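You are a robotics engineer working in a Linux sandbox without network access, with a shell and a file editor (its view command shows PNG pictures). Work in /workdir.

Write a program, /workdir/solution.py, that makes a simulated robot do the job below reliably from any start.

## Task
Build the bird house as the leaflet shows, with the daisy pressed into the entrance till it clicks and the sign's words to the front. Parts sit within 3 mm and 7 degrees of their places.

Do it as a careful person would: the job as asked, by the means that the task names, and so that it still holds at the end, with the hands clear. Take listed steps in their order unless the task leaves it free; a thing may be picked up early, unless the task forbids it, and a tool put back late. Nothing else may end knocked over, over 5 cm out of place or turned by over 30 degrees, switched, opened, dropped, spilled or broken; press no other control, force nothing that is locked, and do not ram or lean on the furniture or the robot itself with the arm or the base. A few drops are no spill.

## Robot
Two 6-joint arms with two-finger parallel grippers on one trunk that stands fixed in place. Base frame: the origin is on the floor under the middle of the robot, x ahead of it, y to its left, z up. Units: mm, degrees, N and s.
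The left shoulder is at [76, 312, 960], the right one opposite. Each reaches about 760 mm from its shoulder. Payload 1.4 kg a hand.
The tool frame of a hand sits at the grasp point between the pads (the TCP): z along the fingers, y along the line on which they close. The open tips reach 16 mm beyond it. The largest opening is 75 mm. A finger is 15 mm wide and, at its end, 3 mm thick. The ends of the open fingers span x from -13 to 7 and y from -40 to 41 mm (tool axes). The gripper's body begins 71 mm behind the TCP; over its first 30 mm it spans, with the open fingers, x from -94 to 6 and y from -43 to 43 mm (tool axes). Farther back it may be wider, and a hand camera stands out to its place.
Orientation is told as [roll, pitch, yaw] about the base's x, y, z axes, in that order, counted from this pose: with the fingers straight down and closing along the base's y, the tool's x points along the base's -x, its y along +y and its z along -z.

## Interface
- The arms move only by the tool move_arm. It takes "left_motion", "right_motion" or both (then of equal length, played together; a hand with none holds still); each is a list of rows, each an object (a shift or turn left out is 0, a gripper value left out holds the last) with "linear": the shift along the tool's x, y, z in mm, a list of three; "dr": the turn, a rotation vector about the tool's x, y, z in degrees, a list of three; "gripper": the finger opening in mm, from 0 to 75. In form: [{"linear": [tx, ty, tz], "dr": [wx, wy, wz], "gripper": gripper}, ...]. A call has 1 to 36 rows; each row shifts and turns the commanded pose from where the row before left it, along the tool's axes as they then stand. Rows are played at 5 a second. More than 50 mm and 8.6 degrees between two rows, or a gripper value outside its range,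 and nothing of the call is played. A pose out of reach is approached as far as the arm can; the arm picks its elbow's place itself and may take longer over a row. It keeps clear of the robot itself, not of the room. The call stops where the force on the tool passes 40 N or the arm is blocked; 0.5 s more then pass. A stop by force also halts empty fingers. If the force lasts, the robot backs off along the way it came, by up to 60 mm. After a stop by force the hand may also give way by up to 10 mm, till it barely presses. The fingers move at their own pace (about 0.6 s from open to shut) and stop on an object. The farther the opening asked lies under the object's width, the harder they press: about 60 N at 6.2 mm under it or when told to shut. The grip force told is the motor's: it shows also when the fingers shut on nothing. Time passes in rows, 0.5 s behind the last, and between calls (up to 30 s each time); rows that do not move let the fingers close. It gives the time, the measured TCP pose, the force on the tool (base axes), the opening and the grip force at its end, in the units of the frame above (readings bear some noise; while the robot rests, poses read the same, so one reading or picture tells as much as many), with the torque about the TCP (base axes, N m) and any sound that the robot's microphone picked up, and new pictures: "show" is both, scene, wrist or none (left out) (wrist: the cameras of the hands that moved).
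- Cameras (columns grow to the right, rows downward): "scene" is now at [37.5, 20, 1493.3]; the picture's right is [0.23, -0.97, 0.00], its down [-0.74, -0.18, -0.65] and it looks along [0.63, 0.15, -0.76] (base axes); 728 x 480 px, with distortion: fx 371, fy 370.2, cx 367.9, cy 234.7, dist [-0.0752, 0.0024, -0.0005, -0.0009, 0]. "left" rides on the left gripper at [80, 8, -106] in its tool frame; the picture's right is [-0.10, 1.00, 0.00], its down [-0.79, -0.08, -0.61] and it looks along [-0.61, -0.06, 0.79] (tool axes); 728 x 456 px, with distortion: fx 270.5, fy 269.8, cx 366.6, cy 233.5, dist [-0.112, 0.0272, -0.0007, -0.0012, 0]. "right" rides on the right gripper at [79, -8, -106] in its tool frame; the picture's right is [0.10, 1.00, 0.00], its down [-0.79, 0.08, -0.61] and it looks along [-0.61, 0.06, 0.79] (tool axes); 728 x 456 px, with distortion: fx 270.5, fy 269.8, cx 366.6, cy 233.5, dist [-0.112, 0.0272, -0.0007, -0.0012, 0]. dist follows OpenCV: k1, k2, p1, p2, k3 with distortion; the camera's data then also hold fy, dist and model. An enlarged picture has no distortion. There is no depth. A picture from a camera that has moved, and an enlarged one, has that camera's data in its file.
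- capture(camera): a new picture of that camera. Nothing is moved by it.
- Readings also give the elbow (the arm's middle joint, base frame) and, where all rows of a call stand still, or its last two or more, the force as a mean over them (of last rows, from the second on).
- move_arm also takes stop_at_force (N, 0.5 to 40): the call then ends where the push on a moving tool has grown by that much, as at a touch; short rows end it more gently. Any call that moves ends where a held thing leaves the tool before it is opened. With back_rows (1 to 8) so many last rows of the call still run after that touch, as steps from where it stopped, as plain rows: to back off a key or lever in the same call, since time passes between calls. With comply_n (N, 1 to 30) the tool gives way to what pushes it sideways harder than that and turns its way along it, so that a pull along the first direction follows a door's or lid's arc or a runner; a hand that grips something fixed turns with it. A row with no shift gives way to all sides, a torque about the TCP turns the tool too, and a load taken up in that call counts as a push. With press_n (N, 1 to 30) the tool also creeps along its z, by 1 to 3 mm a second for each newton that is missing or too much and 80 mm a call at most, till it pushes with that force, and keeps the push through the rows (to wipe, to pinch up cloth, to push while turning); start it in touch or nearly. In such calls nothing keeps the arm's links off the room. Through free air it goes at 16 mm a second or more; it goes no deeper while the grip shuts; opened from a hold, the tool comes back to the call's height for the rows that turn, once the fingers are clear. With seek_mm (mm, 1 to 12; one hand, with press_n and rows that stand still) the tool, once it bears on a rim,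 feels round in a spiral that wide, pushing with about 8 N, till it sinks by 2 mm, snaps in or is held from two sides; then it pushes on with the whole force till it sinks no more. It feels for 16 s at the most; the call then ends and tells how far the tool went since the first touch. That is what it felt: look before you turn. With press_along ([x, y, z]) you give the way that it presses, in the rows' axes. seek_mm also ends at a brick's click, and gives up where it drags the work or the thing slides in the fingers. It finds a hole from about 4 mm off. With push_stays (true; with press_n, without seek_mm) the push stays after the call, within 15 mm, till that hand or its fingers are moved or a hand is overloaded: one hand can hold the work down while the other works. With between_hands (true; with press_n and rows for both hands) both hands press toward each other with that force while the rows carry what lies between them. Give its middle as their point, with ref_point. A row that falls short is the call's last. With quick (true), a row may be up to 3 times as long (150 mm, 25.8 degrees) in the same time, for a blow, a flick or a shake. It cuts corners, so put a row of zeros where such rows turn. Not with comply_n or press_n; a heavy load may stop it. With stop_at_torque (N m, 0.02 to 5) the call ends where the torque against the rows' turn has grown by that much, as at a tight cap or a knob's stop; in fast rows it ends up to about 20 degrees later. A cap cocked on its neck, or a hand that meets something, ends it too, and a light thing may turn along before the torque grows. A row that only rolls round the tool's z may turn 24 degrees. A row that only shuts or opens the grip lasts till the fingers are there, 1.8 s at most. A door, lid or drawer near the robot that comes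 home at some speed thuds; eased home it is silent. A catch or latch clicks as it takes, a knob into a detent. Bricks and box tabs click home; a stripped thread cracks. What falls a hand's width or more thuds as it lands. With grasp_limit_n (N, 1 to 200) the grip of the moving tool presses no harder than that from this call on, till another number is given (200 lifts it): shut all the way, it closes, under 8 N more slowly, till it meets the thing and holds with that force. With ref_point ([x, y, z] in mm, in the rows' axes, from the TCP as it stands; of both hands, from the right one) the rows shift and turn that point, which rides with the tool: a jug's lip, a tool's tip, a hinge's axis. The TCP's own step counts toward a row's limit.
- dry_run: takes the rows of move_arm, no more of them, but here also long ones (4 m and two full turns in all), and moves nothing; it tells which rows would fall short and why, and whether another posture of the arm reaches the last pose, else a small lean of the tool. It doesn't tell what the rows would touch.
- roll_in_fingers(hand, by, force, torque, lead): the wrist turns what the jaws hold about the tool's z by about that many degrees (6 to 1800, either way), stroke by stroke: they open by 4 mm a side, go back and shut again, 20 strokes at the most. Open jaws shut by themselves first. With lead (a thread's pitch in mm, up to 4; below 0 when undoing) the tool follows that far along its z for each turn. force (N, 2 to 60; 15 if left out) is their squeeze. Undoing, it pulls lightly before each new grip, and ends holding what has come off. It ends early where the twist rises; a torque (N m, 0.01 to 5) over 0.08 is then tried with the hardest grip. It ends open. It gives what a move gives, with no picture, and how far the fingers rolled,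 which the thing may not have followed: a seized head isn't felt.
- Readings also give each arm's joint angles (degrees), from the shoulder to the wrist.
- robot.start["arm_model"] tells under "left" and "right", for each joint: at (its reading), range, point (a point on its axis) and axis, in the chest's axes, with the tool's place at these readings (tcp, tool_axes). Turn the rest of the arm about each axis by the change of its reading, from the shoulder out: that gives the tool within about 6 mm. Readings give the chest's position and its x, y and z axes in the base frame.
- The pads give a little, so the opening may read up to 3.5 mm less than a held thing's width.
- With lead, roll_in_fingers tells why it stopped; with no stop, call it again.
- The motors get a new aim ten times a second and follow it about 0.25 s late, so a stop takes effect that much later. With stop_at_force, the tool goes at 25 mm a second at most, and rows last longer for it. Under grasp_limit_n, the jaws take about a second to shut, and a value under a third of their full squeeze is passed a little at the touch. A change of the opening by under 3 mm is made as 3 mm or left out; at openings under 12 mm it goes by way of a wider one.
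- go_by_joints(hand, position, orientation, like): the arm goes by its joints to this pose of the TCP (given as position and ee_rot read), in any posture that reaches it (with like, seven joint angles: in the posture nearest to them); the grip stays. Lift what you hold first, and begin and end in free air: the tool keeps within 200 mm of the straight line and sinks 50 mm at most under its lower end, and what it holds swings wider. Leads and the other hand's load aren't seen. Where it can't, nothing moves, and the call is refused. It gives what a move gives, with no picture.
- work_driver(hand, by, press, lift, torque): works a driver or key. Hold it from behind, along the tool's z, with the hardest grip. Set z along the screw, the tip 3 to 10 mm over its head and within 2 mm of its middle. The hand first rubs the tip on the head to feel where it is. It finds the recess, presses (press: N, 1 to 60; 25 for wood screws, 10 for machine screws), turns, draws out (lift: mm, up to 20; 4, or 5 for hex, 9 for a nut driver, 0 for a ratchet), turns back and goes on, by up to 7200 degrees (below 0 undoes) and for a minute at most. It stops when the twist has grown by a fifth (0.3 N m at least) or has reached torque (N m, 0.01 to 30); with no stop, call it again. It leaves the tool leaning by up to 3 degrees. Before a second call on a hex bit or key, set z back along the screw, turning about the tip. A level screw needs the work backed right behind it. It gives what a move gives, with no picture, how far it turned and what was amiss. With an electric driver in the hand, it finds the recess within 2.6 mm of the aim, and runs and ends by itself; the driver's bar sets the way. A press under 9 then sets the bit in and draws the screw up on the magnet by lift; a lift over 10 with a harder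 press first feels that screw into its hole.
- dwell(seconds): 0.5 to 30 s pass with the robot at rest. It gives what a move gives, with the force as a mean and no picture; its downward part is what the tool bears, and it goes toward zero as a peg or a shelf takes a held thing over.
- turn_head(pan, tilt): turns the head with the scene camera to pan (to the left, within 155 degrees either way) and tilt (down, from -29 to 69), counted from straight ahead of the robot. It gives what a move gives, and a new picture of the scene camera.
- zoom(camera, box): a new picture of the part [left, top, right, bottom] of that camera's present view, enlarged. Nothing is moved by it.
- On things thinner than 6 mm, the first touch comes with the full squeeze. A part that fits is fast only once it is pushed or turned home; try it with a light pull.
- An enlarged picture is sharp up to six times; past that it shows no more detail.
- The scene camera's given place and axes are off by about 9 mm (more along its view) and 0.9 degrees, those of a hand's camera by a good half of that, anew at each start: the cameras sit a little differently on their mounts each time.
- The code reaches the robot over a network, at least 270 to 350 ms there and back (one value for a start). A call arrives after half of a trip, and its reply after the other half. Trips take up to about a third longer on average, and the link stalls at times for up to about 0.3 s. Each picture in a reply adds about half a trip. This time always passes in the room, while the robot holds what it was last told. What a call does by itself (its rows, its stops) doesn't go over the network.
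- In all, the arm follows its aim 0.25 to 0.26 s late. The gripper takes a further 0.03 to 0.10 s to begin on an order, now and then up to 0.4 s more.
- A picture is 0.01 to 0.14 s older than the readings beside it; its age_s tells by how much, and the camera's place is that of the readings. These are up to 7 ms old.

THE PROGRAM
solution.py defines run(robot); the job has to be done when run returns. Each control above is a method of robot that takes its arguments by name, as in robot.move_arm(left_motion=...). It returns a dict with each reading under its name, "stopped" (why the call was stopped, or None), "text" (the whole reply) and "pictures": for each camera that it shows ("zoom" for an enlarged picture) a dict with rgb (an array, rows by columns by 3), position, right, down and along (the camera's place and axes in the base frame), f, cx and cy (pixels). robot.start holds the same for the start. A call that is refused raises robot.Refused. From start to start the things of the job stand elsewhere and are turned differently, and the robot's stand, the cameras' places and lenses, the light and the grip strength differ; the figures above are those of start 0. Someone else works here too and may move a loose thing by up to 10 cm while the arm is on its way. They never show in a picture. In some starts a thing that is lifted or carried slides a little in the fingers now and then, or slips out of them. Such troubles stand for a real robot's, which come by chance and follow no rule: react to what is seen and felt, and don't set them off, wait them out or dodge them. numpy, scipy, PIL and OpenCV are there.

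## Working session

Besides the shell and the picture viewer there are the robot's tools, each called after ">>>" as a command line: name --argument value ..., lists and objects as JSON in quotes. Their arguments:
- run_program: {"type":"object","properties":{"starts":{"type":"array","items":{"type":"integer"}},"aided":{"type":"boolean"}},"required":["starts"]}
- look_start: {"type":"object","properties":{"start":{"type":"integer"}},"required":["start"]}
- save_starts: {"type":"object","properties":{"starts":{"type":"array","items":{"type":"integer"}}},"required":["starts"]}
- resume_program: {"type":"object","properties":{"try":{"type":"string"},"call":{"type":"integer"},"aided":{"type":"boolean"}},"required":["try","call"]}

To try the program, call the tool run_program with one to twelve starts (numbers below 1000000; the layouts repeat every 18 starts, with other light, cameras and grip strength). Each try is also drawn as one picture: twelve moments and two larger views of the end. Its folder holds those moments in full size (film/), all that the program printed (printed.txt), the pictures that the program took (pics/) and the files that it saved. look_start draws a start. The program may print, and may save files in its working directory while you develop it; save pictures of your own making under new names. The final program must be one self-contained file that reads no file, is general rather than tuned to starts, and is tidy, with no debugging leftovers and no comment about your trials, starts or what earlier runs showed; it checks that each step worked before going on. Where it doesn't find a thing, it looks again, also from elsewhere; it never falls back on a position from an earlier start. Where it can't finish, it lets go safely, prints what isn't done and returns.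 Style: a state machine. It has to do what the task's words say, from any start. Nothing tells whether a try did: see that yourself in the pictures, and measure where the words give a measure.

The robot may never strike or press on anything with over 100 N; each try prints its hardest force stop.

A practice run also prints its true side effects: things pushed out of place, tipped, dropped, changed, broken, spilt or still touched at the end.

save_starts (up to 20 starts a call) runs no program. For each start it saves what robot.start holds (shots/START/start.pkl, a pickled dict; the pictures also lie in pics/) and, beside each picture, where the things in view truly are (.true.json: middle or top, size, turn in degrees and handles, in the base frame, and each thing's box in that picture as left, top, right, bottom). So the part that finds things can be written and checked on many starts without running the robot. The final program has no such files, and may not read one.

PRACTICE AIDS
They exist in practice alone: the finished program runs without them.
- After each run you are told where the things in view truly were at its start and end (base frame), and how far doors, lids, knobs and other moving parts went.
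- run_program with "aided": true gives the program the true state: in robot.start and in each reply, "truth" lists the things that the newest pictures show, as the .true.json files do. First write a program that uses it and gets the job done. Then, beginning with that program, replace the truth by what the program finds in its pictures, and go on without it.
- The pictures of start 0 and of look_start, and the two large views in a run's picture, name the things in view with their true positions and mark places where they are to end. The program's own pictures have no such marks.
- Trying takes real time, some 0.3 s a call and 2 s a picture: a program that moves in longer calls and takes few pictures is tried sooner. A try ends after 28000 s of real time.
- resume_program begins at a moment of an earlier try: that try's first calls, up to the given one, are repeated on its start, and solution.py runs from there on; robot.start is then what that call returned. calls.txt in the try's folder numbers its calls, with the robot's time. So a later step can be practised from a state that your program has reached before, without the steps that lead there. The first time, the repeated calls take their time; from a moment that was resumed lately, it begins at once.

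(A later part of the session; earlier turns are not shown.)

```bash
cd /workdir && wc -l src/*.py && cat src/a_geometry.py src/b_vision.py
```

```text
   233 src/a_geometry.py
   243 src/b_vision.py
   196 src/c_parts.py
   305 src/d_arm.py
   205 src/e_plan.py
   387 src/f_scene.py
   483 src/g_hand.py
   206 src/h_job.py
  2258 total
import collections
import dataclasses
import functools
import itertools
import re

import cv2
import numpy as np
from scipy.spatial.transform import Rotation

X, Y, Z = np.eye(3)


class Trouble(Exception):
    """Something is not as it should be; the job goes on from a new look at the table."""


# ---------------------------------------------------------------- poses (4 x 4 matrices, mm and degrees)

def frame(rotation=None, place=(0, 0, 0)):
    T = np.eye(4)
    if rotation is not None:
        T[:3, :3] = rotation
    T[:3, 3] = place
    return T


def shift(*v):
    return frame(None, np.ravel(v))


def turn(vector):
    """The pose that turns by a rotation vector."""
    return frame(cv2.Rodrigues(np.radians(np.asarray(vector, float)))[0])


def standing(x, y, z, yaw):
    return shift(x, y, z) @ turn(Z * yaw)


def inv(T):
    return frame(T[:3, :3].T, -T[:3, :3].T @ T[:3, 3])


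def apply(T, points):
    return np.asarray(points, float) @ T[:3, :3].T + T[:3, 3]


def rotvec(T):
    return Rotation.from_matrix(T[:3, :3]).as_rotvec(degrees=True)


def yaw_of(T):
    return np.degrees(np.arctan2(T[1, 0], T[0, 0]))


def wrap(angle, period=360):
    return (angle + period / 2) % period - period / 2


def norm(v):
    return np.linalg.norm(v, axis=-1)


def unit(v):
    return v / np.maximum(norm(v), 1e-9)[..., None]


def nudge(six):
    """The pose of a small shift (first three) and turn (last three)."""
    return shift(six[:3]) @ turn(six[3:])


def offset(A, B):
    """The shift and turn from A to B, in A's axes."""
    D = inv(A) @ B
    return np.r_[D[:3, 3], rotvec(D)]


def between(A, B, share):
    return A @ nudge(offset(A, B) * share)


def about(point, T):
    """The motion T, done about a point."""
    return shift(point) @ T @ shift(-np.asarray(point, float))


DOWN = frame(np.diag([-1.0, 1.0, -1.0]))


def tool_pose(place, yaw=0.0, tilt=0.0):
    """The fingers point down, tilted about their closing line toward the heading yaw."""
    return standing(*place, yaw) @ turn(-Y * tilt) @ DOWN


# ---------------------------------------------------------------- shapes

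def rectangle(w, h, x=0.0, y=0.0):
    return np.array([(-1, -1), (1, -1), (1, 1), (-1, 1)]) * (w / 2, h / 2) + (x, y)


def oval(w, h, x=0.0, y=0.0, corners=32):
    a = np.arange(corners) * 2 * np.pi / corners
    return np.c_[np.cos(a) * w / 2 + x, np.sin(a) * h / 2 + y]


def ring(outer, inner):
    a, b = oval(outer, outer), oval(inner, inner)
    return np.r_[a, a[:1], b[:1], b[::-1]]


class Prism:
    """An outline (anticlockwise) drawn out along the z of its own pose; one with no depth is a flat mark."""

    def __init__(self, outline, low, high, pose=None, fillet=0.0):
        self.outline, self.low, self.high, self.fillet = np.asarray(outline, float), low, high, fillet
        self.pose = np.eye(4) if pose is None else pose
        self.back = inv(self.pose)

    def moved(self, pose):
        return Prism(self.outline, self.low, self.high, pose @ self.pose, self.fillet)

    def edges(self):
        """Rows of start, end and the normals of the two faces that meet there."""
        a = self.outline
        b = np.roll(a, -1, 0)
        n = len(a)
        out = np.c_[unit((b - a)[:, ::-1] * (1, -1)), np.zeros(n)]
        up = np.tile(Z, (n, 1))
        a0, b0, a1, b1 = (np.c_[p, np.full(n, z)] for z in (self.low, self.high) for p in (a, b))
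        rows = [(a1, b1, up, up)] if self.low == self.high else [
            (a1, b1, up, out), (a0, b0, -up, out), (a0, a1, out, np.roll(out, 1, 0))]
        rows = np.concatenate([np.stack(r, 1) for r in rows]) @ self.pose[:3, :3].T
        rows[:, :2] += self.pose[:3, 3]
        return rows

    def depth(self, points):
        """Roughly the distance of points from the surface, below 0 inside."""
        p = apply(self.back, points)
        a = self.outline
        e = np.roll(a, -1, 0) - a
        d = p[:, None, :2] - a
        t = np.clip((d * e).sum(2) / (e * e).sum(1), 0, 1)
        side = norm(d - t[..., None] * e).min(1) * np.where(self.holds(p[:, :2]), -1, 1)
        end = np.maximum(self.low - p[:, 2], p[:, 2] - self.high)
        return np.hypot(np.maximum(side, 0), np.maximum(end, 0)) + np.minimum(np.maximum(side, end), 0)

    def holds(self, p):
        a, b = self.outline, np.roll(self.outline, -1, 0)
        spans = (a[:, 1] > p[:, 1:]) != (b[:, 1] > p[:, 1:])
        slope = (b[:, 0] - a[:, 0]) / (b[:, 1] - a[:, 1] + 1e-12)
        return (spans & (p[:, :1] < a[:, 0] + (p[:, 1:] - a[:, 1]) * slope)).sum(1) % 2 == 1

    def hides(self, eye, points):
        """Which points it hides from the eye."""
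        eye, p = apply(self.back, eye), apply(self.back, points)
        ray = p - eye
        dz = np.where(np.abs(ray[:, 2]) < 1e-9, 1e-9, ray[:, 2])
        t = np.sort(np.c_[(self.low - eye[2]) / dz, (self.high - eye[2]) / dz], 1).clip(0, 1)
        near, far = (eye[:2] + ray[:, :2] * t[:, k:k + 1] for k in (0, 1))
        a = self.outline
        hit = (t[:, 1] > t[:, 0]) & (np.maximum(near, far) > a.min(0)).all(1)
        hit &= (np.minimum(near, far) < a.max(0)).all(1)
        if hit.any():
            near, way = near[hit], (far - near)[hit]
            e = np.roll(a, -1, 0) - a
            d = a - near[:, None]
            cross = way[:, :1] * e[:, 1] - way[:, 1:] * e[:, 0] + 1e-12
            s = (d[..., 0] * e[:, 1] - d[..., 1] * e[:, 0]) / cross
            u = (d[..., 0] * way[:, 1:] - d[..., 1] * way[:, :1]) / cross
            hit[hit] = ((s >= 0) & (s <= 1) & (u >= 0) & (u <= 1)).any(1) | self.holds(near)
        return hit


def block(w, d, low, high, x=0.0, y=0.0):
    return Prism(rectangle(w, d, x, y), low, high)


UPRIGHT = turn(X * 90)


def slab(outline, thick, y=0.0, fillet=0.0):
    """An outline in x and z, with its thickness along y."""
    return Prism(outline, -y - thick / 2, -y + thick / 2, UPRIGHT, fillet)


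def mark(outline, height, pose=None):
    return Prism(outline, height, height, pose)


class Shape:
    """A rigid thing: solid prisms and flat marks, with points spread along all its edges.

    A blunt or filleted edge shows only where it is part of the silhouette.
    """

    def __init__(self, solids, marks=(), spacing=3.0):
        self.solids, self.marks = list(solids), list(marks)
        rows = np.concatenate([p.edges() for p in self.solids + self.marks])
        fillet = np.concatenate([np.full(len(p.edges()), p.fillet) for p in self.solids + self.marks])
        lengths = norm(rows[:, 1] - rows[:, 0])
        bend = (rows[:, 2] * rows[:, 3]).sum(1)
        rounded = ((bend > 0.75) | (fillet > 0)) & (bend < 0.999999)
        counts = np.maximum(np.where((lengths > 3.5) & (spacing < 4), 3, 1), np.round(lengths / spacing)).astype(int)
        edge = np.repeat(np.arange(len(rows)), counts)
        share = np.concatenate([(np.arange(n) + 0.5) / n for n in counts])
        a, b, n1, n2 = rows[edge].transpose(1, 0, 2)
        points = a + (b - a) * share[:, None]
        keep = np.ones(len(points), bool)
        for solid in self.solids:
            keep &= solid.depth(points + 0.05 * (n1 + n2)) > 0
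        self.points, self.along = points[keep], unit(b - a)[keep]
        self.normals = np.stack([n1, n2], 1)[keep]
        self.share = (np.minimum(lengths / spacing, 1.5 * np.sqrt(lengths / spacing)) / counts)[edge][keep]
        self.rounded, self.fillet = rounded[edge][keep], fillet[edge][keep, None]
        self.cores = self.points - self.fillet * ((n1 + n2) / (1 + bend[edge, None]))[keep]
        self.middle = (self.points.min(0) + self.points.max(0)) / 2
        self.radius = norm(self.points - self.middle).max()

    def hides(self, pose, eye, points):
        back = inv(pose)
        eye, points = apply(back, eye), apply(back, points)
        hidden = np.zeros(len(points), bool)
        ray = unit(points - eye)
        near = norm(np.cross(ray, self.middle - eye)) < self.radius + 1
        if near.any():
            hidden[near] = np.any([solid.hides(eye, points[near]) for solid in self.solids], 0)
        return hidden

    def distance(self, pose, points):
        points = apply(inv(pose), points)
        return np.min([solid.depth(points) for solid in self.solids], 0)


# ---------------------------------------------------------------- pictures and fitting shapes to them

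# Turns the logarithms of red, green and blue into brightness and two colour contrasts, alike in any light.
TONES = np.float32([(1 / 3, 1 / 3, 1 / 3), (-2, 2, 0), (0.6, 0.6, -1.2)]).T


class View:
    """One picture with its camera."""

    def __init__(self, picture):
        self.rgb = np.asarray(picture["rgb"])
        self.height, self.width = self.rgb.shape[:2]
        axes = np.array([picture["right"], picture["down"], picture["along"]]).T
        self.pose = frame(Rotation.from_matrix(axes).as_matrix(), picture["position"])
        self.focal = np.array([picture["f"], picture.get("fy", picture["f"])])
        self.centre = np.array([picture["cx"], picture["cy"]])
        self.dist = np.array(picture.get("dist", [0.0] * 5), float)
        self.layers = {}

    def pixels(self, points):
        """Where points, given in the camera's axes, show."""
        depth = np.maximum(points[..., 2], 1.0)
        x, y = (points[..., 0] / depth).clip(-2.5, 2.5), (points[..., 1] / depth).clip(-2.5, 2.5)
        k1, k2, p1, p2, k3 = self.dist
        r2 = x * x + y * y
        gain = 1 + r2 * (k1 + r2 * (k2 + r2 * k3))
        u = x * gain + 2 * p1 * x * y + p2 * (r2 + 2 * x * x)
        v = y * gain + 2 * p2 * x * y + p1 * (r2 + 2 * y * y)
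        return np.stack([u, v], -1) * self.focal + self.centre

    def project(self, points):
        return self.pixels(apply(inv(self.pose), points))

    def rays(self, pixels):
        """The lines of sight through pixels, in the base frame."""
        p = (np.asarray(pixels, float).reshape(-1, 1, 2) - self.centre) / self.focal
        p = cv2.undistortPoints(p, np.eye(3), self.dist)[:, 0]
        return unit(np.c_[p, np.ones(len(p))]) @ self.pose[:3, :3].T

    def on_level(self, pixels, z):
        rays, eye = self.rays(pixels), self.pose[:3, 3]
        return eye + rays * ((z - eye[2]) / rays[:, 2])[:, None]

    def inside(self, pixels, margin=3):
        return ((pixels > margin) & (pixels < (self.width - 1 - margin, self.height - 1 - margin))).all(-1)

    def soft(self, blur):
        if blur not in self.layers:
            self.layers[blur] = cv2.GaussianBlur(self.rgb.astype(np.float32), (0, 0), blur) + 25
        return self.layers[blur]

    def sample(self, image, pixels):
        shape = pixels.shape[:-1]
        flat = pixels.reshape(-1, 2).astype(np.float32)
        flat = np.pad(flat, ((0, -len(flat) % 512), (0, 0))).reshape(-1, 512, 2)
        values = cv2.remap(image, flat, None, cv2.INTER_LINEAR, borderMode=cv2.BORDER_REPLICATE)
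        return values.reshape(-1, *image.shape[2:])[:int(np.prod(shape))].reshape(*shape, *image.shape[2:])


class Outline:
    """The edge points of a shape that a view shows, with the way in which they move in it."""

    def __init__(self, view, shape, pose, cover=(), only=None):
        self.view = view
        local = inv(view.pose) @ pose
        eye = inv(local)[:3, 3]
        sight = unit(eye - shape.points)
        facing = (shape.normals * sight[:, None]).sum(2)
        keep = (facing.max(1) > 0.02) & ~(shape.rounded & (facing.min(1) > 0))
        rim = np.cross(sight, shape.along)
        keep &= norm(rim) > 0.15
        seen = apply(local, shape.points)
        keep &= view.inside(view.pixels(seen)) & (seen[:, 2] > 20)
        if only is not None:
            keep &= only(shape.points)
        index = np.flatnonzero(keep)
        lifted = shape.points[index] + 0.12 * shape.normals[index].sum(1) + 0.3 * sight[index]
        shown = ~shape.hides(np.eye(4), eye, lifted)
        lifted = apply(pose, lifted)
        for other, other_pose in cover:
            shown &= ~other.hides(other_pose, view.pose[:3, 3], lifted)
        index = index[shown]
        rim = unit(rim) * np.sign((rim * shape.normals.sum(1)).sum(1, keepdims=True))
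        self.points = (shape.cores + shape.fillet * rim)[index]
        self.share, self.along = shape.share[index], shape.along[index]
        self.place(pose)

    def place(self, pose):
        local = inv(self.view.pose) @ pose
        self.pixels = self.view.pixels(apply(local, self.points))
        self.tangent = unit(self.view.pixels(apply(local, self.points + 0.2 * self.along)) - self.pixels)
        self.normal = self.tangent[:, ::-1] * (1, -1)
        self.local = local

    def moves(self, pose):
        """How far each point moves across its edge when the shape goes to another pose."""
        pixels = self.view.pixels(apply(inv(self.view.pose) @ pose, self.points))
        return ((pixels - self.pixels) * self.normal).sum(1)

    def profile(self, reach, blur, step=1.0):
        """The strength of an edge at each distance across each point."""
        steps = np.arange(-round(reach / step) - 1, round(reach / step) + 2) * step
        across = self.pixels[:, None] + steps[:, None] * self.normal[:, None]
        image = self.view.soft(blur)
        rgb = sum(self.view.sample(image, across + k * blur * self.tangent[:, None]) for k in (-2, 0, 2)) / 3
        level = rgb.mean(1, keepdims=True) if reach < 16 else rgb[:, 1:-1]
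        strength = norm((rgb[:, 2:] - rgb[:, :-2]) / level @ TONES) / (2 * step) * np.hypot(blur, 0.9) * 2.5
        return steps[1:-1], strength * self.view.inside(across[:, 1:-1], 1)

    def match(self, reach, blur):
        """For each point the distance to the likeliest edge, and how clear that edge is (0 to 1)."""
        step = max(0.5, blur / 2)
        steps, strength = self.profile(reach + step, blur, step)
        left, mid, right = strength[:, :-2], strength[:, 1:-1], strength[:, 2:]
        clear = mid ** 2 / (mid ** 2 + FAINT_EDGE ** 2)
        merit = ((mid >= left) & (mid > right)) * clear * mid ** 0.25 * np.exp(-(steps[1:-1] / reach) ** 2)
        rows, best = np.arange(len(mid)), merit.argmax(1)
        left, mid, right = left[rows, best], mid[rows, best], right[rows, best]
        fine = (0.5 * (left - right) / np.minimum(left - 2 * mid + right, -1e-9)).clip(-1, 1)
        return steps[1:-1][best] + fine * step, clear[rows, best] * (merit[rows, best] > 0)


FAINT_EDGE = 0.07


class Fit:
    """Fits unknowns so that shapes meet the edges in pictures.

    Each item is (view, shape, a function from the unknowns to the shape's pose, what may cover it, which points
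    count). The spread tells how far each unknown may lie from zero.
    """

    def __init__(self, items, spread):
        self.items = [tuple(item) + ((), None)[len(item) - 3:] for item in items]
        self.spread = np.array(spread, float)
        self.value = np.zeros(len(self.spread))
        self.support, self.shown, self.merit = 0.0, 0.0, -1.0

    def outlines(self):
        found = [(Outline(view, shape, pose(self.value), cover, only), pose)
                 for view, shape, pose, cover, only in self.items]
        return [(outline, pose) for outline, pose in found if len(outline.points)]

    def slopes(self, outlines):
        steps = np.diag(np.minimum(self.spread, 1.0) * 0.02)
        return np.concatenate([np.array([outline.moves(pose(self.value + step)) / step.sum() for step in steps]).T
                               for outline, pose in outlines])

    def search(self, trials, blur):
        """Goes to that one of many changes of the unknowns at which most edges are met."""
        outlines = self.outlines()
        if not outlines:
            return self
        pick = slice(None, None, 1 + sum(len(o.points) for o, _ in outlines) // 500)
        moves = np.float32(self.slopes(outlines)[pick]) @ np.float32(trials).T / (blur / 2)
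        reach = min(int(np.abs(moves).max()) + 1, 300)
        strength = np.concatenate([o.profile(reach * blur / 2, blur, blur / 2)[1] for o, _ in outlines])[pick]
        share = np.concatenate([o.share for o, _ in outlines])[pick]
        clear = strength / (strength + 3 * FAINT_EDGE)
        clear = (clear - cv2.blur(clear, (21, 1))) * share[:, None]
        columns = (moves + reach + 0.5).astype(int).clip(0, 2 * reach)
        merit = np.take_along_axis(clear, columns, 1).sum(0) / share.sum()
        merit -= 0.002 * (((self.value + trials) / self.spread) ** 2).sum(1)
        self.value, self.merit = self.value + trials[merit.argmax()], merit.max()
        return self

    def refine(self, reaches=(8, 5, 3, 2, 2)):
        for reach in reaches:
            outlines = self.outlines()
            if not outlines:
                self.support, self.shown = 0.0, 0.0
                return self
            blur = 0.8 if reach < 4 else 1.4 if reach < 10 else 2.4
            gap, clear = np.concatenate([o.match(reach, blur) for o, _ in outlines], 1)
            share = np.concatenate([o.share for o, _ in outlines])
            slopes = self.slopes(outlines)
            change = np.zeros(len(self.value))
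            for scale in reach * np.array([1.0, 0.6, 0.4, 0.3, 0.3]):
                rest = gap - slopes @ change
                weight = share * clear / (1 + (rest / scale) ** 2) ** 2 / (2 * scale) ** 2
                normal = slopes.T @ (slopes * weight[:, None]) + np.diag(self.spread ** -2)
                change = np.linalg.solve(normal, slopes.T @ (weight * gap) - self.value / self.spread ** 2)
            self.value = self.value + change
            met = share * clear * (np.abs(gap - slopes @ change) < 1.0)
            self.support, self.shown = met.sum() / max(share.sum(), 20), share.sum()
        return self


def grid(*axes):
    """All combinations of values; each axis is (half its range, its step), or None for zero alone."""
    ranges = [[0.0] if axis is None else np.arange(-round(axis[0] / axis[1]), round(axis[0] / axis[1]) + 1) * axis[1]
              for axis in axes]
    return np.stack(np.meshgrid(*ranges, indexing="ij"), -1).reshape(-1, len(axes))


Sighting = collections.namedtuple("Sighting", "pose support shown")


def locate(views, shape, guesses, spread, span=None, cover=(), axes=None):
    """Fits a shape near a guessed pose, or near the best of several.

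    It shifts and turns in the given axes, or else about its middle. The span is the grid that is searched in the
    first view; further views add detail.
    """
    def begin(guess):
        pivot = shift(apply(guess, shape.middle)) if axes is None else axes
        local = inv(pivot) @ guess
        fit = Fit([(views[0], shape, lambda v: pivot @ nudge(v) @ local, cover)], spread)
        return fit.search(trials, 2.0) if span else fit

    def finish(fit):
        fit.refine((10, 7, 5, 3, 2) if span else (5, 3, 2))
        fit.items = [(view, *fit.items[0][1:]) for view in views]
        fit.refine((5, 3, 2, 2) if len(views) > 1 else (2,))
        return Sighting(fit.items[0][2](fit.value), fit.support, fit.shown)

    trials = grid(*span) if span else None
    fits = sorted(map(begin, np.reshape(guesses, (-1, 4, 4))), key=lambda fit: -fit.merit)
    return max(map(finish, fits[:4]), key=lambda seen: seen.support)


def better(likely, other, margin=0.1):
    """The likelier of two sightings, unless the other fits clearly better."""
    return other if other.support > likely.support + margin else likely


def across(view, pose, reach, step, swing, turn_step):
    """The span of shifts across the line of sight to a pose, and of turns about the upright."""
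    along = np.abs(np.reshape(pose, (-1, 4, 4))[0, :3, 3] - view.pose[:3, 3]).argmax()
    return *[None if axis == along else (reach, step) for axis in range(3)], None, None, (swing, turn_step)


def locate_widely(view, shape, pose, doubt, cover):
    """Fits a plate or a board that may be 40 mm and 6 degrees from the pose, times the doubt."""
    spread = np.array((20, 20, 12, 4, 4, 5)) * doubt
    guesses = [shift(step * doubt) @ pose for step in grid((28, 28), (28, 28), (12, 12))]
    seen = locate([view], shape, guesses, spread, across(view, pose, *np.array((14, 2, 6, 2)) * doubt), cover)
    if seen.support > 0.8:
        return seen
    guesses = [seen.pose @ nudge(step * doubt) for step in grid(None, None, (6, 6), (3, 3), (3, 3), None)]
    return better(seen, locate([view], shape, guesses, spread / 2, across(view, pose, 6, 1, 3, 1), cover), 0)
```

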